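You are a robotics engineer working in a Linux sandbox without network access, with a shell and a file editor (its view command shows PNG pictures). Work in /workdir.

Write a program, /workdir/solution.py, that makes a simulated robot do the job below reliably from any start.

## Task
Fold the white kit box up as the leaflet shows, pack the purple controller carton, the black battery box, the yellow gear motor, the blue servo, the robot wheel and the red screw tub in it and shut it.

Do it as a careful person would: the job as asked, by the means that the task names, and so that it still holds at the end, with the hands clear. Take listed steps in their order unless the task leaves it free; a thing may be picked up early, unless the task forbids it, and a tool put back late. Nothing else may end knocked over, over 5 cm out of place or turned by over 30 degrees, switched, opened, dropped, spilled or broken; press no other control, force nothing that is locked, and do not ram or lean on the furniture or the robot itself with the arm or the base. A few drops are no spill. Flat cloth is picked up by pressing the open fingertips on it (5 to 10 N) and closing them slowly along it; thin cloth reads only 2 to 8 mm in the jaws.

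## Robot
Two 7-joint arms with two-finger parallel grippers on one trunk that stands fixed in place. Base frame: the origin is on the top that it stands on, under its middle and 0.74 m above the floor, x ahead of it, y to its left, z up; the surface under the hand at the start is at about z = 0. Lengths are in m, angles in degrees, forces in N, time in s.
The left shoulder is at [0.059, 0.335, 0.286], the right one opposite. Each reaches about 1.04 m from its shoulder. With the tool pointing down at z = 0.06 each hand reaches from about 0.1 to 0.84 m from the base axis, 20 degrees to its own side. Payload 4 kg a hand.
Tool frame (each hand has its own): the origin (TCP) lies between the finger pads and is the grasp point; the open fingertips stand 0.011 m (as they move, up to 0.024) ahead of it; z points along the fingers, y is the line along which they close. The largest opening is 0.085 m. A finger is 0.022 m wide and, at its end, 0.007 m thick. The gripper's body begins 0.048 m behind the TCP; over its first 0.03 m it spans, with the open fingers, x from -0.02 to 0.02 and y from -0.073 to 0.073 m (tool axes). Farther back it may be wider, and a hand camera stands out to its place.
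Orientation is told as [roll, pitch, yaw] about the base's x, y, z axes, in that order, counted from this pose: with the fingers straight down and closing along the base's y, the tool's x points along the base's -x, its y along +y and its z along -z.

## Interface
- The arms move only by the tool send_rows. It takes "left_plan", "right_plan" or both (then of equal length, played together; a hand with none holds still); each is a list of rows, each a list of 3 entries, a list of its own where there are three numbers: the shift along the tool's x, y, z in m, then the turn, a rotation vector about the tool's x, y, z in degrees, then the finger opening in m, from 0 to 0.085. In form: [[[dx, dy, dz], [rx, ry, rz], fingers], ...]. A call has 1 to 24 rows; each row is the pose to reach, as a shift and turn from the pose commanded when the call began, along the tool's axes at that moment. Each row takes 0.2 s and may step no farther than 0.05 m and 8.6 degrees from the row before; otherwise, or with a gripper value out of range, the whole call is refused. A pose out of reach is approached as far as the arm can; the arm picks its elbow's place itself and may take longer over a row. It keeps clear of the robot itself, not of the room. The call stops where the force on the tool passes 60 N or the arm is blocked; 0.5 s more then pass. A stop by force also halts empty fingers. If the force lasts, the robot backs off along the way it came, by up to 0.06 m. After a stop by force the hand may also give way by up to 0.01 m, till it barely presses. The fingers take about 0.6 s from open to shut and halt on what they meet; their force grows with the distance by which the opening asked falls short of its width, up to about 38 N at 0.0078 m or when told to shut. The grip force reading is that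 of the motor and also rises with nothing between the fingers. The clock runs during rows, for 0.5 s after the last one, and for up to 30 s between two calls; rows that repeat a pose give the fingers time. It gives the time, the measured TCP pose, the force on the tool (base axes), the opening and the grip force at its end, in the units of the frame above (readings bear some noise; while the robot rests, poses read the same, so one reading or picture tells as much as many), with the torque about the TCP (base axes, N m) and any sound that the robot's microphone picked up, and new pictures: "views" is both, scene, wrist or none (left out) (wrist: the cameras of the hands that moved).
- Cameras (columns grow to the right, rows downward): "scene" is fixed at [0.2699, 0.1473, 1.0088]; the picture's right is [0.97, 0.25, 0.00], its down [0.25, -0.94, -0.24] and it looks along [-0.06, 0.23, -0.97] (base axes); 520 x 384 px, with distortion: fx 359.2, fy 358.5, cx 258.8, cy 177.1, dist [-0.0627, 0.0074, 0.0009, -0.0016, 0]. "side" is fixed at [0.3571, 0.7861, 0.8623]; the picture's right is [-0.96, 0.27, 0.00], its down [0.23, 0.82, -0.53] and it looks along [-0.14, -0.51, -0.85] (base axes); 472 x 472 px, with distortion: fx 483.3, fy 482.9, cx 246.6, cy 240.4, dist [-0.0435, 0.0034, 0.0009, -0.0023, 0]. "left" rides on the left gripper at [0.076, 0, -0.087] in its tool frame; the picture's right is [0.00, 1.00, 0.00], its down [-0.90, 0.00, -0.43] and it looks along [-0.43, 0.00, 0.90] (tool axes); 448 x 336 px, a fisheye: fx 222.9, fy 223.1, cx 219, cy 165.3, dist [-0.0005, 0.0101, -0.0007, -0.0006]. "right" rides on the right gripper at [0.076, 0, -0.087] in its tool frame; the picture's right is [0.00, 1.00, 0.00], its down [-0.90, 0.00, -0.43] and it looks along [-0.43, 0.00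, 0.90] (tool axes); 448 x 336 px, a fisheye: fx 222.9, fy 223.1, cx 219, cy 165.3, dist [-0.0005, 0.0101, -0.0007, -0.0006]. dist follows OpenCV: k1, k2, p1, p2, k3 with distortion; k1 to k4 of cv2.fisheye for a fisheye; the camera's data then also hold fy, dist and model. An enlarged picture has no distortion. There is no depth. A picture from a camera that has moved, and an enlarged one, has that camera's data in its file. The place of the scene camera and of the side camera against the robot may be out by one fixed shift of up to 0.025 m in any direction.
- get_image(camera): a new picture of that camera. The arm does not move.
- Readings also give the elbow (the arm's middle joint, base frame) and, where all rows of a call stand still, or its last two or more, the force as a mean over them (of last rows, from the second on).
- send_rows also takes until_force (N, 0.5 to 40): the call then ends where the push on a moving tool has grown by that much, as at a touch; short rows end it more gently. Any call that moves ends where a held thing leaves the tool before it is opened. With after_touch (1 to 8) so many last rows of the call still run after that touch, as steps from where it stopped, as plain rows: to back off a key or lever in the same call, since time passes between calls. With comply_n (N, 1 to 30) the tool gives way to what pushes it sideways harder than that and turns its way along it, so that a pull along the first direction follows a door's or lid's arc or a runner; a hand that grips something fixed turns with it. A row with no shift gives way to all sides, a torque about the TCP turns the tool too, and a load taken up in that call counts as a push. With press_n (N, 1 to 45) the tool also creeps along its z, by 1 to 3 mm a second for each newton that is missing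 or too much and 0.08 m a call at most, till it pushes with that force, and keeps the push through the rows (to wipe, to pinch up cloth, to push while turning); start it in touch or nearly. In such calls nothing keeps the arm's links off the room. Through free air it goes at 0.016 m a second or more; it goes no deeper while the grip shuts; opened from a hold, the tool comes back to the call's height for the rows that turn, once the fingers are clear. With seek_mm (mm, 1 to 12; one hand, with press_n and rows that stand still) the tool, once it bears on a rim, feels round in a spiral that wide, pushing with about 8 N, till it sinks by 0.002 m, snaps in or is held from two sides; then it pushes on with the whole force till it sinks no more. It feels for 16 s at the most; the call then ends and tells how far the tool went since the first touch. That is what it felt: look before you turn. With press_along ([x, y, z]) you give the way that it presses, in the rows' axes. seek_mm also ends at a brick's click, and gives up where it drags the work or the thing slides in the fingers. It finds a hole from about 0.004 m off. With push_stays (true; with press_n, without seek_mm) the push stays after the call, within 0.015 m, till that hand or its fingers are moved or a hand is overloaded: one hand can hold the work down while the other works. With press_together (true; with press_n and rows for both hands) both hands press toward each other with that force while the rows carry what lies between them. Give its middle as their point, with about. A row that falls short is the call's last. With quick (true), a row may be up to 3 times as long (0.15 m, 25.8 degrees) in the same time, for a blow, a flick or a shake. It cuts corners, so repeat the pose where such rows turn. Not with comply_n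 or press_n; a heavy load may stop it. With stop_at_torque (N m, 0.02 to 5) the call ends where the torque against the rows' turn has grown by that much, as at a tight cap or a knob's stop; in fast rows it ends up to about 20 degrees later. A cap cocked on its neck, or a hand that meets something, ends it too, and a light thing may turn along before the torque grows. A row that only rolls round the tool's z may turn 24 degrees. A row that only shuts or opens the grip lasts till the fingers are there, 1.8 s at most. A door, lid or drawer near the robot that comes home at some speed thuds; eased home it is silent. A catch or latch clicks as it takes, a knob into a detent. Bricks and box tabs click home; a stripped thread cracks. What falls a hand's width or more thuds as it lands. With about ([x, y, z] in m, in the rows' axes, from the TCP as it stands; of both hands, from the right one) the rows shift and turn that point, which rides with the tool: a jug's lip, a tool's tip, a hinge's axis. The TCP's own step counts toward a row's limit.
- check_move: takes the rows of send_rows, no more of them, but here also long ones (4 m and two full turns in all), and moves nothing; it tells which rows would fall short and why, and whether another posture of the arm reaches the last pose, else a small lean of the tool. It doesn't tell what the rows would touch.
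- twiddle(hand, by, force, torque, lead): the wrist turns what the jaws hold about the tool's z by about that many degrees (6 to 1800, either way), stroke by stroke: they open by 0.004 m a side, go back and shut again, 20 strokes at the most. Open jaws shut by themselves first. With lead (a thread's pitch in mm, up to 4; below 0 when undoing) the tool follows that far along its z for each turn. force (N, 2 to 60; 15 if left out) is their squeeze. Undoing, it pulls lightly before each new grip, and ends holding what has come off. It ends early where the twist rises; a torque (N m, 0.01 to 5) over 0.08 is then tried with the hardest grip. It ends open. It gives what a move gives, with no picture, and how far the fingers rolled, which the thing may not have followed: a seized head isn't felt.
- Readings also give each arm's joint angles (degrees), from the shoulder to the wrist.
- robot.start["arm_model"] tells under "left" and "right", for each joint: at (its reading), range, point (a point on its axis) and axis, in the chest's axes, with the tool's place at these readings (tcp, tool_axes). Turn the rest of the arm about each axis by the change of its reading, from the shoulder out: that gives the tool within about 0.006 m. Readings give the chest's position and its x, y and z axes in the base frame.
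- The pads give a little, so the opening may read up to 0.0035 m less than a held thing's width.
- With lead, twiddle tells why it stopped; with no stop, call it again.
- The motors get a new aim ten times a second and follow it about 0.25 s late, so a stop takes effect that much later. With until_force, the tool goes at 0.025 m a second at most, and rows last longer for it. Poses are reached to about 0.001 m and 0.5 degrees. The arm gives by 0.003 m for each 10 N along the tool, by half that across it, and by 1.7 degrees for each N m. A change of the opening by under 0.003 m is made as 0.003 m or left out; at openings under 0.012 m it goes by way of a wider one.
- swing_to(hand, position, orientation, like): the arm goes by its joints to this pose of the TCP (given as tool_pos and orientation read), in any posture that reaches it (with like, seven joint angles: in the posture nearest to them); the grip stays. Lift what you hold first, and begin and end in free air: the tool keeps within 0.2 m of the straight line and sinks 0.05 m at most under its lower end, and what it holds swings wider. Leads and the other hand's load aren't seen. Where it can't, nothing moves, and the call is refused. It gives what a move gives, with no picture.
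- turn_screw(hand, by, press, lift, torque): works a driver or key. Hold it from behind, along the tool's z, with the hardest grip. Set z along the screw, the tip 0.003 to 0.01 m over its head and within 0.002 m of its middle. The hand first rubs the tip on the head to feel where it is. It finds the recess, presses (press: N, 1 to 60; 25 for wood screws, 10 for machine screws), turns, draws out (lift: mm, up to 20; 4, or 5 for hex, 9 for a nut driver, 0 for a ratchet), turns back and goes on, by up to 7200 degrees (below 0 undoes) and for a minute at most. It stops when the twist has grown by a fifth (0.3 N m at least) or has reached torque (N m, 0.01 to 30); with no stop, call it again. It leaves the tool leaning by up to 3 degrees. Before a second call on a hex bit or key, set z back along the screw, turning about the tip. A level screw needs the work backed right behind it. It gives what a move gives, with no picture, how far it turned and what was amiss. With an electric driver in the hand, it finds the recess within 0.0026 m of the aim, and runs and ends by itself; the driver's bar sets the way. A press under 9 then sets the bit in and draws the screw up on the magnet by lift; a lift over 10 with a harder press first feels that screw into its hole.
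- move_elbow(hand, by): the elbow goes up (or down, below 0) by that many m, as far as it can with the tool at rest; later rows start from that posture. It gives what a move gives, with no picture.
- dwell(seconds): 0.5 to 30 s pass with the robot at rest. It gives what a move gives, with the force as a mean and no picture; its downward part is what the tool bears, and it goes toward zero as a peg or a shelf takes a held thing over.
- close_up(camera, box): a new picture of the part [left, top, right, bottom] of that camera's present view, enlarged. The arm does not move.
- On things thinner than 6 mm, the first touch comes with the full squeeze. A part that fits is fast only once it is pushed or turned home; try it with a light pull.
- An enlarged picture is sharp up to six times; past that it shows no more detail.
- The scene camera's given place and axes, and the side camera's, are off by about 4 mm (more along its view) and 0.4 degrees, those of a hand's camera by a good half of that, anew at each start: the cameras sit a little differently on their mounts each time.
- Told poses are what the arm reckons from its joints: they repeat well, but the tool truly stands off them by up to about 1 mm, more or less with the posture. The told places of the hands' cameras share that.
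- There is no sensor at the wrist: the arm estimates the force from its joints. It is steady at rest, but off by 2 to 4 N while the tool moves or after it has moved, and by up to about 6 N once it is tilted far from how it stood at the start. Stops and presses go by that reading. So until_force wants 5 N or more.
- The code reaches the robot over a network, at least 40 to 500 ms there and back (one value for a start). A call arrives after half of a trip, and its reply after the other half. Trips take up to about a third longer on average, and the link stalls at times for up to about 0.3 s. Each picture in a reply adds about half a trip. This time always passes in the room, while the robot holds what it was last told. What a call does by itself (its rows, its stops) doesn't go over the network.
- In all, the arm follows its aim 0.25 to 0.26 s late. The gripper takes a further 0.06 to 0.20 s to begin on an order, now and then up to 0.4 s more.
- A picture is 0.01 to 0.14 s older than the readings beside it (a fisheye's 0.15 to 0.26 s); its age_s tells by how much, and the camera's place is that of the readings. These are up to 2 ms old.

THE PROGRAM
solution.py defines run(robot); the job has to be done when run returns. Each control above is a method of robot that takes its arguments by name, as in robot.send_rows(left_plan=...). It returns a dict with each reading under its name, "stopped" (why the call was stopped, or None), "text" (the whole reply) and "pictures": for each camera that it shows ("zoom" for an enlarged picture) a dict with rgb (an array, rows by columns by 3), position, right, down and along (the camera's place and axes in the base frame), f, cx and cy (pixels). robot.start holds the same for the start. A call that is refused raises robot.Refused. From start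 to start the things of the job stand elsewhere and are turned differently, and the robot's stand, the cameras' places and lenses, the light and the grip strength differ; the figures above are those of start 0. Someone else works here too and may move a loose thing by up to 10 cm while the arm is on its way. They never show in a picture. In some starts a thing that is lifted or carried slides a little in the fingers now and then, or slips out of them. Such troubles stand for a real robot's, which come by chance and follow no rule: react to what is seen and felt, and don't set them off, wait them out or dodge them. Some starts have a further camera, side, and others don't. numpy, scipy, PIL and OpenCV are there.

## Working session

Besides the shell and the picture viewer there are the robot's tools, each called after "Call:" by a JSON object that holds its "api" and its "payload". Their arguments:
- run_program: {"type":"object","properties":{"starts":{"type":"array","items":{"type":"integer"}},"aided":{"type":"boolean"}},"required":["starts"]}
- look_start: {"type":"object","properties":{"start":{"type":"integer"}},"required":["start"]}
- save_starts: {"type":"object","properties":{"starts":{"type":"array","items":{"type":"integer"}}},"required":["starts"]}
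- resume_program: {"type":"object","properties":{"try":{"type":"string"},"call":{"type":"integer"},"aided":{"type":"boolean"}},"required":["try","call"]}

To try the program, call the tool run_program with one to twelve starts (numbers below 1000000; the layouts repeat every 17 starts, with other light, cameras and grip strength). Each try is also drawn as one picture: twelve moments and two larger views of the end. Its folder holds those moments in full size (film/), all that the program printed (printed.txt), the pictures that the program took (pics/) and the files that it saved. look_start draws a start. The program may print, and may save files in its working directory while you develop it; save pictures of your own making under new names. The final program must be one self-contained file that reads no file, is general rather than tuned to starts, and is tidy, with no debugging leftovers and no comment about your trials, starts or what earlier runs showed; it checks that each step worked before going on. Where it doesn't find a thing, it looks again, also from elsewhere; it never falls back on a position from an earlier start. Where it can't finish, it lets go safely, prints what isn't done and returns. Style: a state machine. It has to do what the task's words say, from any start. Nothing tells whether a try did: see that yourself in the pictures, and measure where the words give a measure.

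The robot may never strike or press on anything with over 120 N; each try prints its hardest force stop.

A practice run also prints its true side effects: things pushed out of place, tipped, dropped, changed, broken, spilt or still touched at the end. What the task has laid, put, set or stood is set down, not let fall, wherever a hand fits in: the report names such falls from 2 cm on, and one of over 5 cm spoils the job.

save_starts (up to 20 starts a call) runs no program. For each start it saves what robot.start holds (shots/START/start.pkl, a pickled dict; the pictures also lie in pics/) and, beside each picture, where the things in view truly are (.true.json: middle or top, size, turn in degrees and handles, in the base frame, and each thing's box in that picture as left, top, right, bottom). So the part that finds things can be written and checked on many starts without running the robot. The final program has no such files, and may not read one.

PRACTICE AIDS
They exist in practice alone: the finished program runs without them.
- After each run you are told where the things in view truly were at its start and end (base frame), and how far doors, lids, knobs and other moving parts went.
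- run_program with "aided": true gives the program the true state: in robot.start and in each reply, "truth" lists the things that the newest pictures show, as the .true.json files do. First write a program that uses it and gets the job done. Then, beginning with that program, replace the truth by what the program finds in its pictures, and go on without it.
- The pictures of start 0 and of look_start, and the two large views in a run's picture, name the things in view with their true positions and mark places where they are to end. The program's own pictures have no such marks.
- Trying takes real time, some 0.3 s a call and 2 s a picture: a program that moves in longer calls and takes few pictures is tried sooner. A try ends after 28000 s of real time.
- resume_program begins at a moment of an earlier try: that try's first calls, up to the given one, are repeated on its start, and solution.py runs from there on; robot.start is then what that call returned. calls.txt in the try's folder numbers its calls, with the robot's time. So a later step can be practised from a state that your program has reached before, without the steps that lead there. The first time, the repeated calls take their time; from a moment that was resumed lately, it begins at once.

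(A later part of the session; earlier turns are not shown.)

Call:
{"api": "run_program", "payload": {"starts": [68,77,69,70,71,72,90,75,83,84], "aided": true}}

```text
start 68: the program ran to its end; ended at 1058 s after 499 calls; force stops 0; side effects: none; picture: runs/063_start68/film.png
truly, at the start (base frame, m): white kit box middle [0.23, 0.247, 0.001], turned 134.0 degrees; purple controller carton middle [0.495, 0.463, 0.013], turned -139.0 degrees; white kit box inside top [0.229, 0.246, 0.002], turned 134.0 degrees; black battery box middle [0.428, 0.405, 0.013], turned -142.0 degrees; yellow gear motor middle [0.446, 0.52, 0.014], turned -138.0 degrees; blue servo middle [0.38, 0.462, 0.012], turned -141.0 degrees; robot wheel middle [0.397, 0.578, 0.013], turned -137.0 degrees; red screw tub middle [0.33, 0.521, 0.014], turned -140.0 degrees; box leaflet middle [0.326, -0.022, 0.133], turned -143.0 degrees; goods tray middle [0.413, 0.492, 0.005], turned -140.0 degrees; white kit box inner wall middle [0.345, 0.357, 0.001], turned to -0.0 degrees (shut 90.0, open 0.0); white kit box left side middle [0.319, 0.155, 0.001], turned to 0.0 degrees (shut 90.0, open 0.0); white kit box left back ear middle [0.246, 0.086, 0.001], turned to 0.0 degrees (shut 90.0, open 0.0); white kit box wall top middle [0.324, 0.337, 0.001], turned to -0.0 degrees (shut 90.0, open 0.0); white kit box left front ear middle [0.392, 0.226, 0.001], turned to -0.0 degrees (shut 90.0, open 0.0); white kit box front wall middle [0.303, 0.317, 0.001], turned to -0.0 degrees (shut 90.0, open 0.0)
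truly, at the end (base frame, m): white kit box middle [0.069, 0.165, 0.001], turned 92.0 degrees; purple controller carton middle [0.092, 0.212, 0.011], turned -178.0 degrees; white kit box inside top [0.067, 0.165, 0.002], turned 92.0 degrees; black battery box middle [0.041, 0.111, 0.011], turned -177.0 degrees; yellow gear motor middle [0.081, 0.169, 0.012], turned -174.0 degrees; blue servo middle [0.032, 0.212, 0.01], turned -178.0 degrees; robot wheel middle [0.096, 0.118, 0.011], turned -121.0 degrees; red screw tub middle [0.026, 0.158, 0.012], turned -103.0 degrees; white kit box wall top middle [0.141, 0.167, 0.054], turned to 87.3 degrees (shut 90.0, open 0.0); white kit box front wall middle [0.143, 0.167, 0.028], turned to 89.5 degrees (shut 90.0, open 0.0); white kit box lid flap middle [0.135, 0.167, 0.031], turned to 89.1 degrees (shut 90.0, open 0.0); white kit box inner wall middle [0.138, 0.167, 0.028], turned to 91.9 degrees (shut 90.0, open 0.0); white kit box left front ear middle [0.143, 0.095, 0.028], turned to 89.6 degrees (shut 90.0, open 0.0); white kit box right front ear middle [0.138, 0.239, 0.028], turned to 89.6 degrees (shut 90.0, open 0.0); white kit box lid middle [0.064, 0.165, 0.054], turned to 91.0 degrees (shut 90.0, open 0.0); white kit box left lid wing middle [0.071, 0.068, 0.033], turned to 92.6 degrees (shut 90.0, open 0.0)
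truly, parts that move: white kit box inner wall turns from 90 (shut) to 0 (open) degrees: -0 at the start, -0 to 106 on the way, 91.9 at the end; white kit box left side turns from 90 (shut) to 0 (open) degrees: 0 at the start, 0 to 164.4 on the way, 89.2 at the end; white kit box left back ear turns from 90 (shut) to 0 (open) degrees: 0 at the start, -79.9 to 172 on the way, 89.7 at the end; white kit box wall top turns from 90 (shut) to 0 (open) degrees: -0 at the start, -0 to 90.5 on the way, 87.3 at the end; white kit box left front ear turns from 90 (shut) to 0 (open) degrees: -0 at the start, -73.9 to 172 on the way, 89.6 at the end; white kit box front wall turns from 90 (shut) to 0 (open) degrees: -0 at the start, -0 to 90.5 on the way, 89.5 at the end; white kit box right front ear turns from 90 (shut) to 0 (open) degrees: -0 at the start, -75.8 to 172 on the way, 89.6 at the end; white kit box back wall turns from 90 (shut) to 0 (open) degrees: -0 at the start, -0.4 to 90.5 on the way, 89.7 at the end

start 77: the program ran to its end; ended at 779 s after 377 calls; force stops 0; side effects: none; picture: runs/063_start77/film.png
truly, at the start (base frame, m): white kit box middle [0.204, 0.225, 0.001], turned 144.0 degrees; purple controller carton middle [0.475, 0.446, 0.013], turned -140.0 degrees; white kit box inside top [0.203, 0.224, 0.002], turned 144.0 degrees; black battery box middle [0.407, 0.39, 0.013], turned -143.0 degrees; yellow gear motor middle [0.427, 0.504, 0.014], turned -139.0 degrees; blue servo middle [0.36, 0.447, 0.012], turned -142.0 degrees; robot wheel middle [0.379, 0.563, 0.013], turned -138.0 degrees; red screw tub middle [0.31, 0.507, 0.014], turned -141.0 degrees; box leaflet middle [0.382, 0.031, 0.133], turned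 -125.0 degrees; white kit box left back ear middle [0.247, 0.069, 0.001], turned to 0.0 degrees (shut 90.0, open 0.0); white kit box left side middle [0.307, 0.149, 0.001], turned to 0.0 degrees (shut 90.0, open 0.0); goods tray middle [0.393, 0.477, 0.005], turned -141.0 degrees; white kit box left lid wing middle [0.179, -0.008, 0.001], turned to 0.0 degrees (shut 90.0, open 0.0); white kit box left front ear middle [0.367, 0.231, 0.001], turned to -0.0 degrees (shut 90.0, open 0.0); white kit box back wall middle [0.144, 0.144, 0.001], turned to -0.0 degrees (shut 90.0, open 0.0); yellow polishing cloth middle [0.624, 0.309, 0.018], its own corners [[0.663, 0.242, 0.001], [0.733, 0.291, 0.007], [0.549, 0.353, 0.001], [0.529, 0.226, 0.001]], 29% lying open
truly, at the end (base frame, m): white kit box middle [0.182, 0.138, 0.001], turned 124.0 degrees; purple controller carton middle [0.475, 0.446, 0.013], turned -140.0 degrees; white kit box inside top [0.181, 0.137, 0.002], turned 124.0 degrees; black battery box middle [0.407, 0.39, 0.013], turned -143.0 degrees; yellow gear motor middle [0.427, 0.504, 0.014], turned -139.0 degrees; blue servo middle [0.36, 0.447, 0.012], turned -142.0 degrees; robot wheel middle [0.379, 0.563, 0.013], turned -138.0 degrees; red screw tub middle [0.31, 0.507, 0.014], turned -141.0 degrees; white kit box right lid wing middle [-0.039, 0.105, 0.022], turned to 92.5 degrees (shut 90.0, open 0.0); white kit box left back ear middle [0.164, 0.038, 0.027], turned to 93.3 degrees (shut 90.0, open 0.0); white kit box left lid wing middle [0.068, -0.055, 0.022], turned to 92.6 degrees (shut 90.0, open 0.0); white kit box back wall middle [0.098, 0.081, 0.001], turned to -0.2 degrees (shut 90.0, open 0.0); white kit box right back ear middle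 [0.082, 0.158, 0.028], turned to 91.0 degrees (shut 90.0, open 0.0); white kit box lid middle [0.017, 0.027, 0.001], turned to 0.1 degrees (shut 90.0, open 0.0); white kit box left side middle [0.239, 0.054, 0.028], turned to 89.9 degrees (shut 90.0, open 0.0); white kit box lid flap middle [-0.049, -0.018, 0.022], turned to 65.5 degrees (shut 90.0, open 0.0)
truly, parts that move: white kit box left back ear turns from 90 (shut) to 0 (open) degrees: 0 at the start, -81.3 to 172 on the way, 93.3 at the end; white kit box left side turns from 90 (shut) to 0 (open) degrees: 0 at the start, 0 to 164.7 on the way, 89.9 at the end; white kit box left lid wing turns from 90 (shut) to 0 (open) degrees: 0 at the start, 0 to 172 on the way, 92.6 at the end; white kit box left front ear turns from 90 (shut) to 0 (open) degrees: -0 at the start, -74.6 to 172 on the way, 89.6 at the end; white kit box back wall turns from 90 (shut) to 0 (open) degrees: -0 at the start, -0.2 to 0.5 on the way, -0.2 at the end; white kit box lid turns from 90 (shut) to 0 (open) degrees: 0 at the start, -0.3 to 0.3 on the way, 0.1 at the end; white kit box front wall turns from 90 (shut) to 0 (open) degrees: -0 at the start, -0 to 90.5 on the way, 89.5 at the end; white kit box right back ear turns from 90 (shut) to 0 (open) degrees: 0 at the start, -79.6 to 172 on the way, 91 at the end

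start 69: the program ran to its end; ended at 796 s after 409 calls; force stops 0; side effects: none; picture: runs/063_start69/film.png
truly, at the start (base frame, m): white kit box middle [0.31, 0.35, 0.001], turned 127.0 degrees; purple controller carton middle [0.608, 0.663, 0.013], turned -115.0 degrees; white kit box inside top [0.31, 0.349, 0.002], turned 127.0 degrees; black battery box middle [0.569, 0.584, 0.013], turned -118.0 degrees; yellow gear motor middle [0.539, 0.697, 0.014], turned -114.0 degrees; blue servo middle [0.502, 0.617, 0.012], turned -117.0 degrees; robot wheel middle [0.471, 0.73, 0.013], turned -113.0 degrees; red screw tub middle [0.432, 0.651, 0.014], turned -116.0 degrees; white kit box right front ear middle [0.314, 0.513, 0.001], turned to -0.0 degrees (shut 90.0, open 0.0); white kit box wall top middle [0.414, 0.429, 0.001], turned to -0.0 degrees (shut 90.0, open 0.0); white kit box inner wall middle [0.436, 0.446, 0.001], turned to -0.0 degrees (shut 90.0, open 0.0); white kit box front wall middle [0.391, 0.412, 0.001], turned to -0.0 degrees (shut 90.0, open 0.0); white kit box right side middle [0.233, 0.451, 0.001], turned to 0.0 degrees (shut 90.0, open 0.0); box leaflet middle [0.548, 0.109, 0.133], turned -137.0 degrees; goods tray middle [0.52, 0.657, 0.005], turned -116.0 degrees; white kit box right back ear middle [0.153, 0.39, 0.001], turned to 0.0 degrees (shut 90.0, open 0.0)
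truly, at the end (base frame, m): white kit box middle [0.383, 0.421, 0.001], turned 72.0 degrees; purple controller carton middle [0.422, 0.458, 0.011], turned 162.0 degrees; white kit box inside top [0.382, 0.421, 0.002], turned 72.0 degrees; black battery box middle [0.34, 0.382, 0.011], turned 162.0 degrees; yellow gear motor middle [0.396, 0.42, 0.012], turned 163.0 degrees; blue servo middle [0.369, 0.477, 0.01], turned 163.0 degrees; robot wheel middle [0.396, 0.367, 0.011], turned -119.0 degrees; red screw tub middle [0.343, 0.427, 0.012], turned -139.0 degrees; white kit box wall top middle [0.452, 0.399, 0.054], turned to 94.7 degrees (shut 90.0, open 0.0); white kit box lid flap middle [0.446, 0.401, 0.035], turned to 88.8 degrees (shut 90.0, open 0.0); white kit box front wall middle [0.454, 0.398, 0.028], turned to 89.5 degrees (shut 90.0, open 0.0); white kit box inner wall middle [0.45, 0.4, 0.028], turned to 84.5 degrees (shut 90.0, open 0.0); white kit box left front ear middle [0.43, 0.33, 0.027], turned to 89.6 degrees (shut 90.0, open 0.0); white kit box right front ear middle [0.474, 0.467, 0.027], turned to 89.6 degrees (shut 90.0, open 0.0); white kit box lid middle [0.378, 0.423, 0.056], turned to 90.9 degrees (shut 90.0, open 0.0); white kit box left lid wing middle [0.352, 0.329, 0.035], turned to 92.0 degrees (shut 90.0, open 0.0)
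truly, parts that move: white kit box right front ear turns from 90 (shut) to 0 (open) degrees: -0 at the start, -75.1 to 172 on the way, 89.6 at the end; white kit box wall top turns from 90 (shut) to 0 (open) degrees: -0 at the start, -0 to 98 on the way, 94.7 at the end; white kit box inner wall turns from 90 (shut) to 0 (open) degrees: -0 at the start, -0 to 102.2 on the way, 84.5 at the end; white kit box front wall turns from 90 (shut) to 0 (open) degrees: -0 at the start, -0.3 to 90.5 on the way, 89.5 at the end; white kit box right side turns from 90 (shut) to 0 (open) degrees: 0 at the start, 0 to 164.9 on the way, 89.6 at the end; white kit box right back ear turns from 90 (shut) to 0 (open) degrees: 0 at the start, -82 to 172 on the way, 89.9 at the end; white kit box left back ear turns from 90 (shut) to 0 (open) degrees: 0 at the start, -73.5 to 172 on the way, 89.9 at the end; white kit box back wall turns from 90 (shut) to 0 (open) degrees: -0 at the start, -0.2 to 90.5 on the way, 90.3 at the end

start 70: the program ran to its end; ended at 767 s after 399 calls; force stops 0; side effects: none; picture: runs/063_start70/film.png
truly, at the start (base frame, m): white kit box middle [0.327, 0.381, 0.001], turned 117.0 degrees; purple controller carton middle [0.62, 0.603, 0.013], turned -132.0 degrees; white kit box inside top [0.326, 0.381, 0.002], turned 117.0 degrees; black battery box middle [0.561, 0.539, 0.013], turned -135.0 degrees; yellow gear motor middle [0.564, 0.655, 0.014], turned -131.0 degrees; blue servo middle [0.506, 0.589, 0.012], turned -134.0 degrees; robot wheel middle [0.509, 0.706, 0.013], turned -130.0 degrees; red screw tub middle [0.449, 0.642, 0.014], turned -133.0 degrees; box leaflet middle [0.534, 0.149, 0.133], turned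 -132.0 degrees; white kit box left back ear middle [0.297, 0.222, 0.001], turned to 0.0 degrees (shut 90.0, open 0.0); white kit box left lid wing middle [0.202, 0.183, 0.001], turned to 0.0 degrees (shut 90.0, open 0.0); white kit box left side middle [0.386, 0.268, 0.001], turned to 0.0 degrees (shut 90.0, open 0.0); goods tray middle [0.535, 0.622, 0.005], turned -133.0 degrees; white kit box right front ear middle [0.359, 0.541, 0.001], turned to -0.0 degrees (shut 90.0, open 0.0); white kit box inner wall middle [0.468, 0.454, 0.001], turned to -0.0 degrees (shut 90.0, open 0.0); white kit box wall top middle [0.443, 0.441, 0.001], turned to -0.0 degrees (shut 90.0, open 0.0)
truly, at the end (base frame, m): white kit box middle [0.29, 0.244, 0.001], turned 1.0 degrees; white kit box wall top middle [0.291, 0.172, 0.054], turned to 94.2 degrees (shut 90.0, open 0.0); white kit box front wall middle [0.291, 0.169, 0.028], turned to 89.5 degrees (shut 90.0, open 0.0); white kit box lid flap middle [0.291, 0.178, 0.03], turned to 87.5 degrees (shut 90.0, open 0.0); white kit box inner wall middle [0.291, 0.175, 0.028], turned to 85.0 degrees (shut 90.0, open 0.0); white kit box lid middle [0.29, 0.249, 0.053], turned to 92.4 degrees (shut 90.0, open 0.0); white kit box right lid wing middle [0.387, 0.248, 0.033], turned to 92.0 degrees (shut 90.0, open 0.0); white kit box back wall middle [0.289, 0.32, 0.028], turned to 88.2 degrees (shut 90.0, open 0.0); white kit box left side middle [0.189, 0.243, 0.028], turned to 89.6 degrees (shut 90.0, open 0.0); white kit box right side middle [0.391, 0.246, 0.028], turned to 89.6 degrees (shut 90.0, open 0.0); box leaflet middle [0.534, 0.149, 0.133], turned -132.0 degrees; goods tray middle [0.535, 0.623, 0.005], turned -133.0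 degrees
truly, parts that move: white kit box left back ear turns from 90 (shut) to 0 (open) degrees: 0 at the start, -72.4 to 172 on the way, 93.2 at the end; white kit box left lid wing turns from 90 (shut) to 0 (open) degrees: 0 at the start, 0 to 172 on the way, 91.9 at the end; white kit box left side turns from 90 (shut) to 0 (open) degrees: 0 at the start, 0 to 163.5 on the way, 89.6 at the end; white kit box right front ear turns from 90 (shut) to 0 (open) degrees: -0 at the start, -77.3 to 172 on the way, 89.6 at the end; white kit box inner wall turns from 90 (shut) to 0 (open) degrees: -0 at the start, -0.1 to 92 on the way, 85 at the end; white kit box wall top turns from 90 (shut) to 0 (open) degrees: -0 at the start, -0.1 to 95.3 on the way, 94.2 at the end; white kit box back wall turns from 90 (shut) to 0 (open) degrees: -0 at the start, -0.4 to 90.5 on the way, 88.2 at the end; white kit box lid turns from 90 (shut) to 0 (open) degrees: 0 at the start, -0.6 to 92.4 on the way, 92.4 at the end

start 71: the program ran to its end; ended at 1080 s after 516 calls; force stops 0; side effects: none; picture: runs/063_start71/film.png
truly, at the start (base frame, m): white kit box middle [0.293, 0.362, 0.001], turned 130.0 degrees; purple controller carton middle [0.611, 0.609, 0.013], turned -147.0 degrees; white kit box inside top [0.292, 0.362, 0.002], turned 130.0 degrees; black battery box middle [0.536, 0.562, 0.013], turned -150.0 degrees; yellow gear motor middle [0.571, 0.673, 0.014], turned -146.0 degrees; blue servo middle [0.497, 0.625, 0.012], turned -149.0 degrees; robot wheel middle [0.531, 0.738, 0.013], turned -145.0 degrees; red screw tub middle [0.456, 0.691, 0.014], turned -148.0 degrees; box leaflet middle [0.509, 0.189, 0.133], turned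 -128.0 degrees; white kit box right front ear middle [0.289, 0.525, 0.001], turned to -0.0 degrees (shut 90.0, open 0.0); white kit box left back ear middle [0.297, 0.2, 0.001], turned to 0.0 degrees (shut 90.0, open 0.0); white kit box right side middle [0.211, 0.46, 0.001], turned to 0.0 degrees (shut 90.0, open 0.0); white kit box left lid wing middle [0.214, 0.142, 0.001], turned to 0.0 degrees (shut 90.0, open 0.0); white kit box left side middle [0.375, 0.265, 0.001], turned to 0.0 degrees (shut 90.0, open 0.0); white kit box right back ear middle [0.134, 0.395, 0.001], turned to 0.0 degrees (shut 90.0, open 0.0); white kit box front wall middle [0.37, 0.427, 0.001], turned to -0.0 degrees (shut 90.0, open 0.0)
truly, at the end (base frame, m): white kit box middle [0.307, 0.31, 0.001], turned -30.0 degrees; white kit box inside top [0.307, 0.311, 0.002], turned -30.0 degrees; white kit box wall top middle [0.271, 0.248, 0.054], turned to 94.7 degrees (shut 90.0, open 0.0); white kit box front wall middle [0.269, 0.246, 0.028], turned to 89.5 degrees (shut 90.0, open 0.0); white kit box lid flap middle [0.274, 0.253, 0.031], turned to 87.6 degrees (shut 90.0, open 0.0); white kit box inner wall middle [0.272, 0.25, 0.028], turned to 84.5 degrees (shut 90.0, open 0.0); white kit box lid middle [0.31, 0.315, 0.054], turned to 92.2 degrees (shut 90.0, open 0.0); white kit box left lid wing middle [0.224, 0.36, 0.033], turned to 92.6 degrees (shut 90.0, open 0.0); white kit box right side middle [0.394, 0.26, 0.028], turned to 89.7 degrees (shut 90.0, open 0.0); white kit box left side middle [0.219, 0.361, 0.028], turned to 89.7 degrees (shut 90.0, open 0.0); white kit box back wall middle [0.345, 0.376, 0.028], turned to 87.8 degrees (shut 90.0, open 0.0); box leaflet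 middle [0.509, 0.189, 0.133], turned -128.0 degrees; goods tray middle [0.533, 0.651, 0.005], turned -148.0 degrees
truly, parts that move: white kit box right front ear turns from 90 (shut) to 0 (open) degrees: -0 at the start, -76.1 to 172 on the way, 89.6 at the end; white kit box left back ear turns from 90 (shut) to 0 (open) degrees: 0 at the start, -78 to 172 on the way, 90 at the end; white kit box right side turns from 90 (shut) to 0 (open) degrees: 0 at the start, 0 to 165.2 on the way, 89.7 at the end; white kit box left lid wing turns from 90 (shut) to 0 (open) degrees: 0 at the start, 0 to 172 on the way, 92.6 at the end; white kit box left side turns from 90 (shut) to 0 (open) degrees: 0 at the start, 0 to 164 on the way, 89.7 at the end; white kit box right back ear turns from 90 (shut) to 0 (open) degrees: 0 at the start, -82 to 172 on the way, 90 at the end; white kit box front wall turns from 90 (shut) to 0 (open) degrees: -0 at the start, -0 to 90.4 on the way, 89.5 at the end; white kit box back wall turns from 90 (shut) to 0 (open) degrees: -0 at the start, -0.2 to 90.6 on the way, 87.8 at the end

start 72: the program ran to its end; ended at 872 s after 444 calls; force stops 0; side effects: none; picture: runs/063_start72/film.png
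truly, at the start (base frame, m): white kit box middle [0.298, 0.37, 0.001], turned 110.0 degrees; purple controller carton middle [0.62, 0.601, 0.013], turned -140.0 degrees; white kit box inside top [0.297, 0.369, 0.002], turned 110.0 degrees; black battery box middle [0.551, 0.546, 0.013], turned -143.0 degrees; yellow gear motor middle [0.572, 0.66, 0.014], turned -139.0 degrees; blue servo middle [0.505, 0.604, 0.012], turned -142.0 degrees; robot wheel middle [0.524, 0.72, 0.013], turned -138.0 degrees; red screw tub middle [0.456, 0.665, 0.014], turned -141.0 degrees; box leaflet middle [0.499, 0.135, 0.133], turned -122.0 degrees; white kit box left side middle [0.34, 0.25, 0.001], turned to 0.0 degrees (shut 90.0, open 0.0); white kit box left back ear middle [0.245, 0.216, 0.001], turned to 0.0 degrees (shut 90.0, open 0.0); goods tray middle [0.538, 0.633, 0.005], turned -141.0 degrees; white kit box right front ear middle [0.351, 0.524, 0.001], turned to -0.0 degrees (shut 90.0, open 0.0); white kit box left front ear middle [0.436, 0.284, 0.001], turned to -0.0 degrees (shut 90.0, open 0.0); white kit box left lid wing middle [0.147, 0.191, 0.001], turned to 0.0 degrees (shut 90.0, open 0.0); white kit box inner wall middle [0.447, 0.423, 0.001], turned to -0.0 degrees (shut 90.0, open 0.0)
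truly, at the end (base frame, m): white kit box wall top middle [0.247, 0.2, 0.054], turned to 92.7 degrees (shut 90.0, open 0.0); white kit box front wall middle [0.246, 0.198, 0.028], turned to 89.5 degrees (shut 90.0, open 0.0); white kit box lid flap middle [0.25, 0.206, 0.029], turned to 87.0 degrees (shut 90.0, open 0.0); white kit box inner wall middle [0.248, 0.203, 0.028], turned to 86.5 degrees (shut 90.0, open 0.0); white kit box lid middle [0.282, 0.27, 0.053], turned to 92.9 degrees (shut 90.0, open 0.0); white kit box left lid wing middle [0.195, 0.311, 0.032], turned to 91.8 degrees (shut 90.0, open 0.0); white kit box back wall middle [0.314, 0.332, 0.028], turned to 87.9 degrees (shut 90.0, open 0.0); white kit box left side middle [0.19, 0.311, 0.028], turned to 89.5 degrees (shut 90.0, open 0.0); white kit box right lid wing middle [0.367, 0.223, 0.032], turned to 92.2 degrees (shut 90.0, open 0.0); white kit box right side middle [0.37, 0.219, 0.028], turned to 89.5 degrees (shut 90.0, open 0.0); box leaflet middle [0.499, 0.135, 0.133], turned -122.0 degrees; goods tray middle [0.538, 0.633, 0.005], turned -141.0 degrees
truly, parts that move: white kit box left side turns from 90 (shut) to 0 (open) degrees: 0 at the start, 0 to 164.1 on the way, 89.5 at the end; white kit box left back ear turns from 90 (shut) to 0 (open) degrees: 0 at the start, -78.8 to 172 on the way, 89.7 at the end; white kit box right front ear turns from 90 (shut) to 0 (open) degrees: -0 at the start, -77.2 to 172 on the way, 89.6 at the end; white kit box left front ear turns from 90 (shut) to 0 (open) degrees: -0 at the start, -73.4 to 172 on the way, 89.6 at the end; white kit box left lid wing turns from 90 (shut) to 0 (open) degrees: 0 at the start, 0 to 172 on the way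, 91.8 at the end; white kit box inner wall turns from 90 (shut) to 0 (open) degrees: -0 at the start, -0 to 104.5 on the way, 86.5 at the end; white kit box back wall turns from 90 (shut) to 0 (open) degrees: -0 at the start, -0.2 to 90.5 on the way, 87.9 at the end; white kit box front wall turns from 90 (shut) to 0 (open) degrees: -0 at the start, -0 to 90.3 on the way, 89.5 at the end

start 90: the program ran to its end; ended at 1327 s after 594 calls; force stops 0; side effects: none; picture: runs/063_start90/film.png
truly, at the start (base frame, m): white kit box middle [0.138, 0.11, 0.001], turned 126.0 degrees; purple controller carton middle [0.389, 0.397, 0.013], turned -139.0 degrees; white kit box inside top [0.137, 0.109, 0.002], turned 126.0 degrees; black battery box middle [0.322, 0.341, 0.013], turned -142.0 degrees; yellow gear motor middle [0.34, 0.455, 0.014], turned -138.0 degrees; blue servo middle [0.274, 0.397, 0.012], turned -141.0 degrees; robot wheel middle [0.291, 0.514, 0.013], turned -137.0 degrees; red screw tub middle [0.224, 0.457, 0.014], turned -140.0 degrees; box leaflet middle [0.319, -0.067, 0.133], turned -143.0 degrees; white kit box left front ear middle [0.295, 0.067, 0.001], turned to -0.0 degrees (shut 90.0, open 0.0); white kit box left side middle [0.213, 0.007, 0.001], turned to 0.0 degrees (shut 90.0, open 0.0); goods tray middle [0.307, 0.427, 0.005], turned -140.0 degrees; white kit box wall top middle [0.243, 0.186, 0.001], turned to -0.0 degrees (shut 90.0, open 0.0); white kit box inner wall middle [0.266, 0.203, 0.001], turned to -0.0 degrees (shut 90.0, open 0.0); white kit box front wall middle [0.22, 0.169, 0.001], turned to -0.0 degrees (shut 90.0, open 0.0); white kit box left back ear middle [0.131, -0.052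, 0.001], turned to 0.0 degrees (shut 90.0, open 0.0)
truly, at the end (base frame, m): white kit box inside top [0.042, 0.159, 0.002], turned 85.0 degrees; white kit box wall top middle [0.116, 0.153, 0.054], turned to 93.1 degrees (shut 90.0, open 0.0); white kit box front wall middle [0.118, 0.153, 0.028], turned to 89.5 degrees (shut 90.0, open 0.0); white kit box lid flap middle [0.109, 0.154, 0.029], turned to 87.0 degrees (shut 90.0, open 0.0); white kit box inner wall middle [0.113, 0.153, 0.028], turned to 86.1 degrees (shut 90.0, open 0.0); white kit box lid middle [0.038, 0.16, 0.053], turned to 92.9 degrees (shut 90.0, open 0.0); white kit box right lid wing middle [0.049, 0.256, 0.032], turned to 92.6 degrees (shut 90.0, open 0.0); white kit box back wall middle [-0.032, 0.165, 0.028], turned to 87.9 degrees (shut 90.0, open 0.0); white kit box right side middle [0.052, 0.26, 0.028], turned to 89.5 degrees (shut 90.0, open 0.0); white kit box left lid wing middle [0.033, 0.063, 0.032], turned to 92.4 degrees (shut 90.0, open 0.0); white kit box left side middle [0.035, 0.058, 0.028], turned to 89.6 degrees (shut 90.0, open 0.0); box leaflet middle [0.319, -0.067, 0.133], turned -143.0 degrees; goods tray middle [0.307, 0.427, 0.005], turned -140.0 degrees; yellow polishing cloth middle [0.554, 0.238, 0.018], its own corners [[0.592, 0.172, 0.001], [0.662, 0.221, 0.007], [0.478, 0.282, 0.001], [0.459, 0.156, 0.001]], 29% lying open
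truly, parts that move: white kit box left front ear turns from 90 (shut) to 0 (open) degrees: -0 at the start, -75.3 to 172 on the way, 89.6 at the end; white kit box left side turns from 90 (shut) to 0 (open) degrees: 0 at the start, 0 to 165 on the way, 89.6 at the end; white kit box wall top turns from 90 (shut) to 0 (open) degrees: -0 at the start, -0 to 94.5 on the way, 93.1 at the end; white kit box inner wall turns from 90 (shut) to 0 (open) degrees: -0 at the start, -0 to 103 on the way, 86.1 at the end; white kit box front wall turns from 90 (shut) to 0 (open) degrees: -0 at the start, -0.2 to 90.5 on the way, 89.5 at the end; white kit box left back ear turns from 90 (shut) to 0 (open) degrees: 0 at the start, -82 to 172 on the way, 89.8 at the end; white kit box back wall turns from 90 (shut) to 0 (open) degrees: -0 at the start, -0.8 to 90.5 on the way, 87.9 at the end; white kit box left lid wing turns from 90 (shut) to 0 (open) degrees: 0 at the start, 0 to 172 on the way, 92.4 at the end

start 75: the program ran to its end; ended at 923 s after 461 calls; force stops 1, the hardest at 63 N; side effects: none; picture: runs/063_start75/film.png
truly, at the start (base frame, m): white kit box middle [0.288, 0.365, 0.001], turned 143.0 degrees; purple controller carton middle [0.616, 0.633, 0.013], turned -127.0 degrees; white kit box inside top [0.288, 0.365, 0.002], turned 143.0 degrees; black battery box middle [0.562, 0.563, 0.013], turned -130.0 degrees; yellow gear motor middle [0.555, 0.679, 0.014], turned -126.0 degrees; blue servo middle [0.503, 0.608, 0.012], turned -129.0 degrees; robot wheel middle [0.495, 0.726, 0.013], turned -125.0 degrees; red screw tub middle [0.441, 0.656, 0.014], turned -128.0 degrees; box leaflet middle [0.524, 0.168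, 0.133], turned -137.0 degrees; goods tray middle [0.528, 0.645, 0.005], turned -128.0 degrees; white kit box inner wall middle [0.384, 0.492, 0.001], turned to -0.0 degrees (shut 90.0, open 0.0); white kit box wall top middle [0.367, 0.469, 0.001], turned to -0.0 degrees (shut 90.0, open 0.0); white kit box left lid wing middle [0.26, 0.133, 0.001], turned to 0.0 degrees (shut 90.0, open 0.0); white kit box front wall middle [0.35, 0.446, 0.001], turned to -0.0 degrees (shut 90.0, open 0.0); white kit box left back ear middle [0.329, 0.208, 0.001], turned to 0.0 degrees (shut 90.0, open 0.0); white kit box right front ear middle [0.248, 0.523, 0.001], turned to -0.0 degrees (shut 90.0, open 0.0)
truly, at the end (base frame, m): white kit box middle [0.284, 0.275, 0.001], turned -23.0 degrees; purple controller carton middle [0.318, 0.23, 0.011], turned -113.0 degrees; white kit box inside top [0.285, 0.276, 0.002], turned -23.0 degrees; black battery box middle [0.252, 0.322, 0.011], turned -113.0 degrees; yellow gear motor middle [0.279, 0.247, 0.012], turned -109.0 degrees; blue servo middle [0.347, 0.286, 0.01], turned -113.0 degrees; robot wheel middle [0.231, 0.266, 0.011], turned 145.0 degrees; red screw tub middle [0.302, 0.308, 0.012], turned -11.0 degrees; white kit box wall top middle [0.256, 0.208, 0.054], turned to 90.1 degrees (shut 90.0, open 0.0); white kit box front wall middle [0.255, 0.206, 0.028], turned to 89.5 degrees (shut 90.0, open 0.0); white kit box lid flap middle [0.259, 0.213, 0.03], turned to 88.0 degrees (shut 90.0, open 0.0); white kit box inner wall middle [0.257, 0.211, 0.028], turned to 89.1 degrees (shut 90.0, open 0.0); white kit box right front ear middle [0.323, 0.18, 0.027], turned to 89.6 degrees (shut 90.0, open 0.0); white kit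 box left front ear middle [0.19, 0.236, 0.028], turned to 89.6 degrees (shut 90.0, open 0.0); white kit box lid middle [0.286, 0.279, 0.053], turned to 92.0 degrees (shut 90.0, open 0.0); white kit box right lid wing middle [0.374, 0.239, 0.033], turned to 91.7 degrees (shut 90.0, open 0.0)
truly, parts that move: white kit box inner wall turns from 90 (shut) to 0 (open) degrees: -0 at the start, -0 to 105.4 on the way, 89.1 at the end; white kit box wall top turns from 90 (shut) to 0 (open) degrees: -0 at the start, -0 to 91.2 on the way, 90.1 at the end; white kit box left lid wing turns from 90 (shut) to 0 (open) degrees: 0 at the start, 0 to 172 on the way, 91.7 at the end; white kit box front wall turns from 90 (shut) to 0 (open) degrees: -0 at the start, -0 to 90.4 on the way, 89.5 at the end; white kit box left back ear turns from 90 (shut) to 0 (open) degrees: 0 at the start, -54.5 to 172 on the way, 89.6 at the end; white kit box right front ear turns from 90 (shut) to 0 (open) degrees: -0 at the start, -77.6 to 172 on the way, 89.6 at the end; white kit box back wall turns from 90 (shut) to 0 (open) degrees: -0 at the start, -0.3 to 90.5 on the way, 89 at the end; white kit box left side turns from 90 (shut) to 0 (open) degrees: 0 at the start, 0 to 158.7 on the way, 89.2 at the end

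start 83: the program ran to its end; ended at 841 s after 447 calls; force stops 0; side effects: none; picture: runs/063_start83/film.png
truly, at the start (base frame, m): white kit box middle [0.321, 0.37, 0.001], turned 144.0 degrees; purple controller carton middle [0.617, 0.6, 0.013], turned -147.0 degrees; white kit box inside top [0.32, 0.369, 0.002], turned 144.0 degrees; black battery box middle [0.542, 0.554, 0.013], turned -150.0 degrees; yellow gear motor middle [0.577, 0.665, 0.014], turned -146.0 degrees; blue servo middle [0.503, 0.617, 0.012], turned -149.0 degrees; robot wheel middle [0.536, 0.729, 0.013], turned -145.0 degrees; red screw tub middle [0.462, 0.683, 0.014], turned -148.0 degrees; box leaflet middle [0.44, 0.11, 0.133], turned -129.0 degrees; white kit box wall top middle [0.398, 0.475, 0.001], turned to -0.0 degrees (shut 90.0, open 0.0); white kit box inner wall middle [0.414, 0.498, 0.001], turned to -0.0 degrees (shut 90.0, open 0.0); white kit box front wall middle [0.381, 0.452, 0.001], turned to -0.0 degrees (shut 90.0, open 0.0); white kit box left lid wing middle [0.298, 0.137, 0.001], turned to 0.0 degrees (shut 90.0, open 0.0); white kit box left front ear middle [0.484, 0.377, 0.001], turned to -0.0 degrees (shut 90.0, open 0.0); white kit box right front ear middle [0.278, 0.527, 0.001], turned to -0.0 degrees (shut 90.0, open 0.0); white kit box left back ear middle [0.365, 0.214, 0.001], turned to 0.0 degrees (shut 90.0, open 0.0)
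truly, at the end (base frame, m): white kit box wall top middle [0.244, 0.252, 0.054], turned to 94.3 degrees (shut 90.0, open 0.0); white kit box lid flap middle [0.248, 0.257, 0.036], turned to 89.3 degrees (shut 90.0, open 0.0); white kit box front wall middle [0.243, 0.251, 0.028], turned to 89.5 degrees (shut 90.0, open 0.0); white kit box inner wall middle [0.246, 0.255, 0.028], turned to 85.0 degrees (shut 90.0, open 0.0); white kit box lid middle [0.292, 0.314, 0.056], turned to 90.4 degrees (shut 90.0, open 0.0); white kit box left lid wing middle [0.212, 0.37, 0.036], turned to 91.4 degrees (shut 90.0, open 0.0); white kit box back wall middle [0.334, 0.37, 0.028], turned to 87.9 degrees (shut 90.0, open 0.0); white kit box right side middle [0.368, 0.249, 0.028], turned to 89.7 degrees (shut 90.0, open 0.0); white kit box left side middle [0.208, 0.372, 0.028], turned to 89.6 degrees (shut 90.0, open 0.0); box leaflet middle [0.44, 0.11, 0.133], turned -129.0 degrees; goods tray middle [0.54, 0.642, 0.005], turned -148.0 degrees; yellow polishing cloth middle [0.766, 0.45, 0.018], its own corners [[0.804, 0.384, 0.001], [0.874, 0.433, 0.007], [0.69, 0.494, 0.001], [0.671, 0.368, 0.001]], 29% lying open
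truly, parts that move: white kit box wall top turns from 90 (shut) to 0 (open) degrees: -0 at the start, -0.1 to 96.6 on the way, 94.3 at the end; white kit box inner wall turns from 90 (shut) to 0 (open) degrees: -0 at the start, -0.1 to 102.1 on the way, 85 at the end; white kit box front wall turns from 90 (shut) to 0 (open) degrees: -0 at the start, -0 to 90.5 on the way, 89.5 at the end; white kit box left lid wing turns from 90 (shut) to 0 (open) degrees: 0 at the start, 0 to 172 on the way, 91.4 at the end; white kit box left front ear turns from 90 (shut) to 0 (open) degrees: -0 at the start, -72.1 to 172 on the way, 89.6 at the end; white kit box right front ear turns from 90 (shut) to 0 (open) degrees: -0 at the start, -75 to 172 on the way, 89.6 at the end; white kit box left back ear turns from 90 (shut) to 0 (open) degrees: 0 at the start, -75.6 to 172 on the way, 91.2 at the end; white kit box back wall turns from 90 (shut) to 0 (open) degrees: -0 at the start, -0.7 to 90.5 on the way, 87.9 at the end

start 84: the program ran to its end; ended at 946 s after 498 calls; force stops 0; side effects: none; picture: runs/063_start84/film.png
truly, at the start (base frame, m): white kit box middle [0.209, 0.176, 0.001], turned 139.0 degrees; purple controller carton middle [0.471, 0.452, 0.013], turned -145.0 degrees; white kit box inside top [0.208, 0.175, 0.002], turned 139.0 degrees; black battery box middle [0.398, 0.403, 0.013], turned -148.0 degrees; yellow gear motor middle [0.428, 0.515, 0.014], turned -144.0 degrees; blue servo middle [0.356, 0.464, 0.012], turned -147.0 degrees; robot wheel middle [0.386, 0.578, 0.013], turned -143.0 degrees; red screw tub middle [0.313, 0.529, 0.014], turned -146.0 degrees; box leaflet middle [0.384, -0.043, 0.133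], turned -135.0 degrees; goods tray middle [0.392, 0.49, 0.005], turned -146.0 degrees; white kit box left side middle [0.306, 0.093, 0.001], turned to 0.0 degrees (shut 90.0, open 0.0); white kit box left front ear middle [0.372, 0.17, 0.001], turned to -0.0 degrees (shut 90.0, open 0.0); white kit box left back ear middle [0.24, 0.017, 0.001], turned to 0.0 degrees (shut 90.0, open 0.0); white kit box front wall middle [0.275, 0.253, 0.001], turned to -0.0 degrees (shut 90.0, open 0.0); white kit box wall top middle [0.294, 0.275, 0.001], turned to -0.0 degrees (shut 90.0, open 0.0); white kit box back wall middle [0.143, 0.099, 0.001], turned to -0.0 degrees (shut 90.0, open 0.0)
truly, at the end (base frame, m): white kit box middle [0.21, 0.119, 0.001], turned -29.0 degrees; white kit box wall top middle [0.175, 0.056, 0.054], turned to 85.7 degrees (shut 90.0, open 0.0); white kit box lid flap middle [0.178, 0.061, 0.036], turned to 89.5 degrees (shut 90.0, open 0.0); white kit box front wall middle [0.173, 0.054, 0.028], turned to 89.5 degrees (shut 90.0, open 0.0); white kit box lid middle [0.213, 0.124, 0.056], turned to 90.2 degrees (shut 90.0, open 0.0); white kit box left lid wing middle [0.127, 0.168, 0.036], turned to 92.0 degrees (shut 90.0, open 0.0); white kit box right lid wing middle [0.295, 0.073, 0.036], turned to 91.9 degrees (shut 90.0, open 0.0); white kit box back wall middle [0.247, 0.185, 0.028], turned to 87.9 degrees (shut 90.0, open 0.0); white kit box left side middle [0.122, 0.169, 0.028], turned to 89.1 degrees (shut 90.0, open 0.0); white kit box right side middle [0.298, 0.069, 0.028], turned to 89.7 degrees (shut 90.0, open 0.0); box leaflet middle [0.384, -0.043, 0.133], turned -135.0 degrees; goods tray middle [0.392, 0.49, 0.005],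 turned -146.0 degrees; yellow polishing cloth middle [0.624, 0.309, 0.018], its own corners [[0.663, 0.242, 0.001], [0.733, 0.291, 0.007], [0.549, 0.353, 0.001], [0.529, 0.226, 0.001]], 29% lying open
truly, parts that move: white kit box left side turns from 90 (shut) to 0 (open) degrees: 0 at the start, 0 to 165 on the way, 89.1 at the end; white kit box left front ear turns from 90 (shut) to 0 (open) degrees: -0 at the start, -75.4 to 172 on the way, 89.6 at the end; white kit box left back ear turns from 90 (shut) to 0 (open) degrees: 0 at the start, -82 to 172 on the way, 92 at the end; white kit box front wall turns from 90 (shut) to 0 (open) degrees: -0 at the start, -0 to 90.5 on the way, 89.5 at the end; white kit box wall top turns from 90 (shut) to 0 (open) degrees: -0 at the start, -0.1 to 87.4 on the way, 85.7 at the end; white kit box back wall turns from 90 (shut) to 0 (open) degrees: -0 at the start, -0.6 to 90.5 on the way, 87.9 at the end; white kit box right side turns from 90 (shut) to 0 (open) degrees: 0 at the start, 0 to 165.1 on the way, 89.7 at the end; white kit box right back ear turns from 90 (shut) to 0 (open) degrees: 0 at the start, -82 to 172 on the way, 93.9 at the end
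```

```bash
cd /workdir; ./F.sh 063 | cut -c1-330
```

```text
# runs/063_start68 
  NO SIDE
 survey:@0 slide:@28 ls@46 slide:@62 rs@73 lfe@88 rfe@104 slide:@120 lbe@129 slide:@145 rbe@158 slide:@174 fw@186 iw@202 lock:@210 
  !!-> FAILED fw=89/? wt=85/? iw=95/? pinch None moved 2,0  votes [-21621 -11564  -7767      0]
 iw@224 lock:@232 
  sound click, click
 slide:@244 tf@255 lw@270 slide:@285 rw@295 slide:@310 bw@321 seek:@338 +bbb@343 +ygm@361 +pcc@378 +rw@395 +rst@412 seek:@421 +rst@425 
  ?lesc seen box 307,274,137 d1.0 err -3.7,1.4,-0.9
 +bs@442 
  ?lesc seen box 307,273,136 d0.9 err -3.9,2.0,-1.0 bw=33/26
 count:@459 
  ?lesc seen box 306,275,137 d0.8 err -3.9,2.2,-1.0
 slide:@463 l@474 
  ?lerisc seen box 67,160,92 d0.9 err -4.9,1.6,0.0
  The box is folded, packed and shut.
  END t=1057
# runs/063_start69 
  NO SIDE
 survey:@0 ls@26 rs@44 rfe@59 lfe@75 lbe@91 slide:@107 rbe@116 fw@132 iw@148 lock:@156 
  stopped send_rows stopped in row 8 (right hand): the arm was blocked; the commanded pose is now the measured one
  !!-> FAILED fw=49/? wt=52/? iw=50/? pinch None moved 3,-1  votes [-9491     0 -2074 -7468]
 iw@170 lock:@178 
  sound click, click
  stopped send_rows stopped in row 8 (right hand): the arm was blocked; the commanded pose is now the measured one
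 lw@190 rw@205 
  !!-> FAILED rw=1/? pinch 0.0 moved 0,0  votes [    0 -1295 -3483 -5535 -6323 -5930]
 tf@221 rw@235 slide:@250 bw@261 seek:@277 +pcc@281 +rst@299 +ygm@316 +bbb@333 +rw@350 +bs@367 count:@384 l@388 
  The box is folded, packed and shut.
  END t=795
# runs/063_start70 survey:@0 rs@30 ls@52 lbe@68 rfe@85 lfe@102 slide:@119 rbe@128 fw@145 iw@161 lock:@169 
  sound click, click
 slide:@183 tf@194 rw@211 lw@227 bw@243 seek:@260 +pcc@265 +ygm@282 +rst@300 +bbb@319 +bs@337 +rw@354 count:@372 l@377 
  The box is folded, packed and shut.
  END t=765
# runs/063_start71 survey:@0 rs@33 ls@51 lbe@67 rfe@84 slide:@101 lfe@111 rbe@128 fw@145 iw@161 lock:@169 
  sound click, click
 slide:@183 rw@194 tf@211 lw@226 bw@243 seek:@261 +pcc@266 +bs@290 
  stopped send_rows stopped in row 3 (left hand): the force on the tool changed by as much as was asked; the commanded pose now lies on the row's line, as far along as the tool got
 seek:@296 +bs@301 slide:@319 +ygm@333 +rst@352 
  ?item tub left False [0.452, 0.695, 0.022] TILT 83
 seek:@358 
  ?item tub left False [0.452, 0.695, 0.022] TILT 83
  ?item tub left False [0.452, 0.695, 0.022] TILT 83
  ?item tub right False [0.452, 0.695, 0.022] TILT 83
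  ?item tub left False [0.452, 0.695, 0.022] TILT 83
  ?item tub left True err 2.2,-3.0,0 TILT 83
 +bbb@383 +rst@401 
  ?item tub left False [0.452, 0.695, 0.022] TILT 83
 seek:@405 
  ?item tub left False [0.452, 0.695, 0.022] TILT 83
  ?item tub left True err 2.5,-1.6,0 TILT 83
 +rst@415 
  ?item tub left False [0.452, 0.695, 0.022] TILT 83
  ?item tub left False [0.33, 0.348, 0.019] TILT 84
 +rw@434 count:@453 
  ?item tub left False [0.327, 0.35, 0.02] TILT 83
  ?item tub left False [0.327, 0.35, 0.02] TILT 83
  ?item tub left False [0.327, 0.35, 0.02] TILT 83
 seek:@468 
  ?item tub right True err 3.0,-2.7,0 TILT 83
 count:@473 
  ?item tub left False [0.327, 0.35, 0.02] TILT 83
  ?item tub right False [0.327, 0.35, 0.02] TILT 83
  ?item tub right True err 1.9,-2.5,0 TILT 83
 l@489 
  The box is folded, packed and shut.
  END t=1077
# runs/063_start72 survey:@0 rs@30 ls@47 rfe@63 lbe@80 slide:@97 lfe@107 rbe@124 fw@141 iw@157 lock:@165 
  !!-> FAILED fw=90/? wt=61/? iw=95/? pinch None moved 4,1  votes [-27962 -14734  -9373      0]
 iw@180 lock:@189 
  sound click, click
 slide:@202 tf@213 rw@228 lw@243 bw@259 seek:@276 +pcc@281 
  stopped send_rows stopped in row 4 (left hand): the held thing left the tool; the commanded pose is now the measured one
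  stopped send_rows stopped in row 2 (left hand): the held thing left the tool; the commanded pose is now the measured one
 seek:@303 +ygm@308 
  ?item motor left True err 0.1,-4.4,0
 +bs@328 +rw@347 slide:@366 +rst@375 +bbb@394 
  ?item box left True err -1.6,-5.5,1
 count:@413 l@418 
  The box is folded, packed and shut.
  END t=870
# runs/063_start75 
  NO SIDE
 survey:@0 ls@27 slide:@45 rs@56 lbe@72 rfe@88 rbe@104 lfe@120 fw@136 iw@151 lock:@159 
  stopped send_rows stopped in row 7 (right hand): the arm was blocked; the commanded pose is now the measured one
  !!-> FAILED fw=92/? wt=85/? iw=95/? pinch None moved 2,0  votes [-14759 -11024  -5512      0]
 slide:@173 
  ?risc seen box 436,414,102 d1.0 err -1.8,-31.0,-0.1 fw=92/51 wt=87/55 iw=97/56
 slide:@183 
  ?lesc seen box 437,414,102 d0.8 err -1.9,-32.4,-0.2 wt=87/55 iw=98/56
  ?lesc seen box 419,413,102 d1.1 err -1.0,-32.1,-0.1 wt=87/55 iw=98/56
 iw@192 
  ?lerisc seen box 418,412,103 d1.0 err -1.7,-30.6,0.1 fw=91/51 wt=87/55 iw=98/56
  ?le seen box 408,410,103 d1.3 err -2.6,-20.6,0.1 fw=91/51 wt=87/54 iw=99/54
 lock:@200 
  stopped send_rows stopped in row 9 (left hand): the force on the tool passed its limit at 63 N (the readings are from after the stop); the commanded pose is now the measured one
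  inner wall: stopped in row 9 (left hand): the force on the tool passed its limit at 63 N (the readings are from after the stop); the commanded pose is now the measured one
 recover:@203 
  !!-> FAILED fw=52/? wt=51/? iw=55/? pinch None moved 4,0  votes [-14549  -4307      0  -8502]
 iw@211 lock:@219 
  sound click, click
  stopped send_rows stopped in row 8 (right hand): the arm was blocked; the commanded pose is now the measured one
 lw@231 rw@246 slide:@266 tf@279 bw@294 seek:@310 +pcc@314 
  ?item carton left True err -1.1,-4.1,0
 +ygm@332 
  ?item motor left True err -0.8,-4.5,2
 +bs@350 +rw@367 slide:@387 +rst@398 +bbb@418 
  ?item box left True err -3.4,-7.2,0
 count:@437 l@441 
  The box is folded, packed and shut.
  END t=922
# runs/063_start77 survey:@0 slide:@33 slide:@49 
  ?risc seen box 171,208,143 d0.9 err 1.6,-4.8,0.5
 ls@65 slide:@85 rs@97 slide:@115 lfe@124 slide:@145 lbe@155 slide:@175 rfe@184 rbe@201 fw@218 slide:@234 iw@249 lock:@266 
  sound click, click
 tf@280 slide:@302 lw@316 slide:@336 rw@353 slide:@373 
  move None
 slide:@373 
  move None
 slide:@373 
  move None
 slide:@373 
  move None
 slide:@373 
  move None
 slide:@373 
  move None
 slide:@373 
  move None
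 slide:@373 
  move None
 give_up:@373 
  Not done: back wall, purple controller carton, black battery box, yellow gear motor, blue servo, robot wheel, red screw tub, lid
  END t=779
# runs/063_start83 survey:@0 rs@31 slide:@52 ls@61 rfe@77 lfe@94 lbe@111 slide:@128 rbe@137 fw@154 
  ?leriscsi seen box 265,447,63 d0.8 err -1.0,-3.6,0.2 iw=19/7
 iw@170 lock:@178 
  !!-> FAILED fw=89/? wt=87/? iw=97/? pinch None moved 4,1 lfe:98>89 votes [-24951 -13638  -8817      0]
 iw@193 lock:@201 
  sound click, click
 slide:@214 rw@225 tf@243 lw@257 bw@273 seek:@290 +pcc@295 +bs@316 +ygm@334 slide:@352 +rst@361 +bbb@380 +rw@399 count:@418 l@423 
  The box is folded, packed and shut.
  END t=840
# runs/063_start84 survey:@0 slide:@33 ls@63 slide:@79 rs@90 rfe@113 lfe@131 lbe@149 slide:@166 rbe@177 slide:@197 fw@206 iw@223 lock:@231 
  sound click, click
  ?leriscsi seen box 163,180,6 d0.7 err 0.2,-4.2,-0.2 wt=67/86 rbe=87/94
 rw@245 slide:@262 lw@272 tf@288 bw@303 seek:@329 +bbb@334 +bs@360 +pcc@379 slide:@399 +ygm@409 +rw@429 
  stopped send_rows stopped in row 4 (left hand): the force on the tool changed by as much as was asked; the commanded pose now lies on the row's line, as far along as the tool got
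 +rst@449 count:@468 l@473 
  ?leriscsi seen box 213,118,-29 d0.7 err 3.6,1.0,-0.5 lw=83/92
  The box is folded, packed and shut.
  END t=945
# runs/063_start90 survey:@0 slide:@33 ls@49 slide:@65 rs@78 lfe@98 slide:@115 rbe@125 rfe@143 slide:@163 slide:@173 lbe@182 slide:@204 fw@214 slide:@231 
  ?risc seen box 124,149,139 d1.2 err -1.0,3.8,-0.6 wt=42/33
 iw@244 lock:@253 
  !!-> FAILED fw=90/? wt=81/? iw=95/? pinch None moved 3,-1  votes [-14977 -11448  -7619      0]
 iw@268 lock:@277 
  sound click, click
 slide:@290 tf@300 slide:@317 slide:@328 lw@337 slide:@359 rw@368 slide:@385 slide:@398 bw@406 seek:@428 +pcc@433 +bbb@450 +ygm@470 +rw@488 +bs@505 +rst@528 count:@546 slide:@551 l@568 
  ?leriscsi seen box 42,154,85 d0.8 err -4.1,0.4,0.3
  The box is folded, packed and shut.
  END t=1324
```

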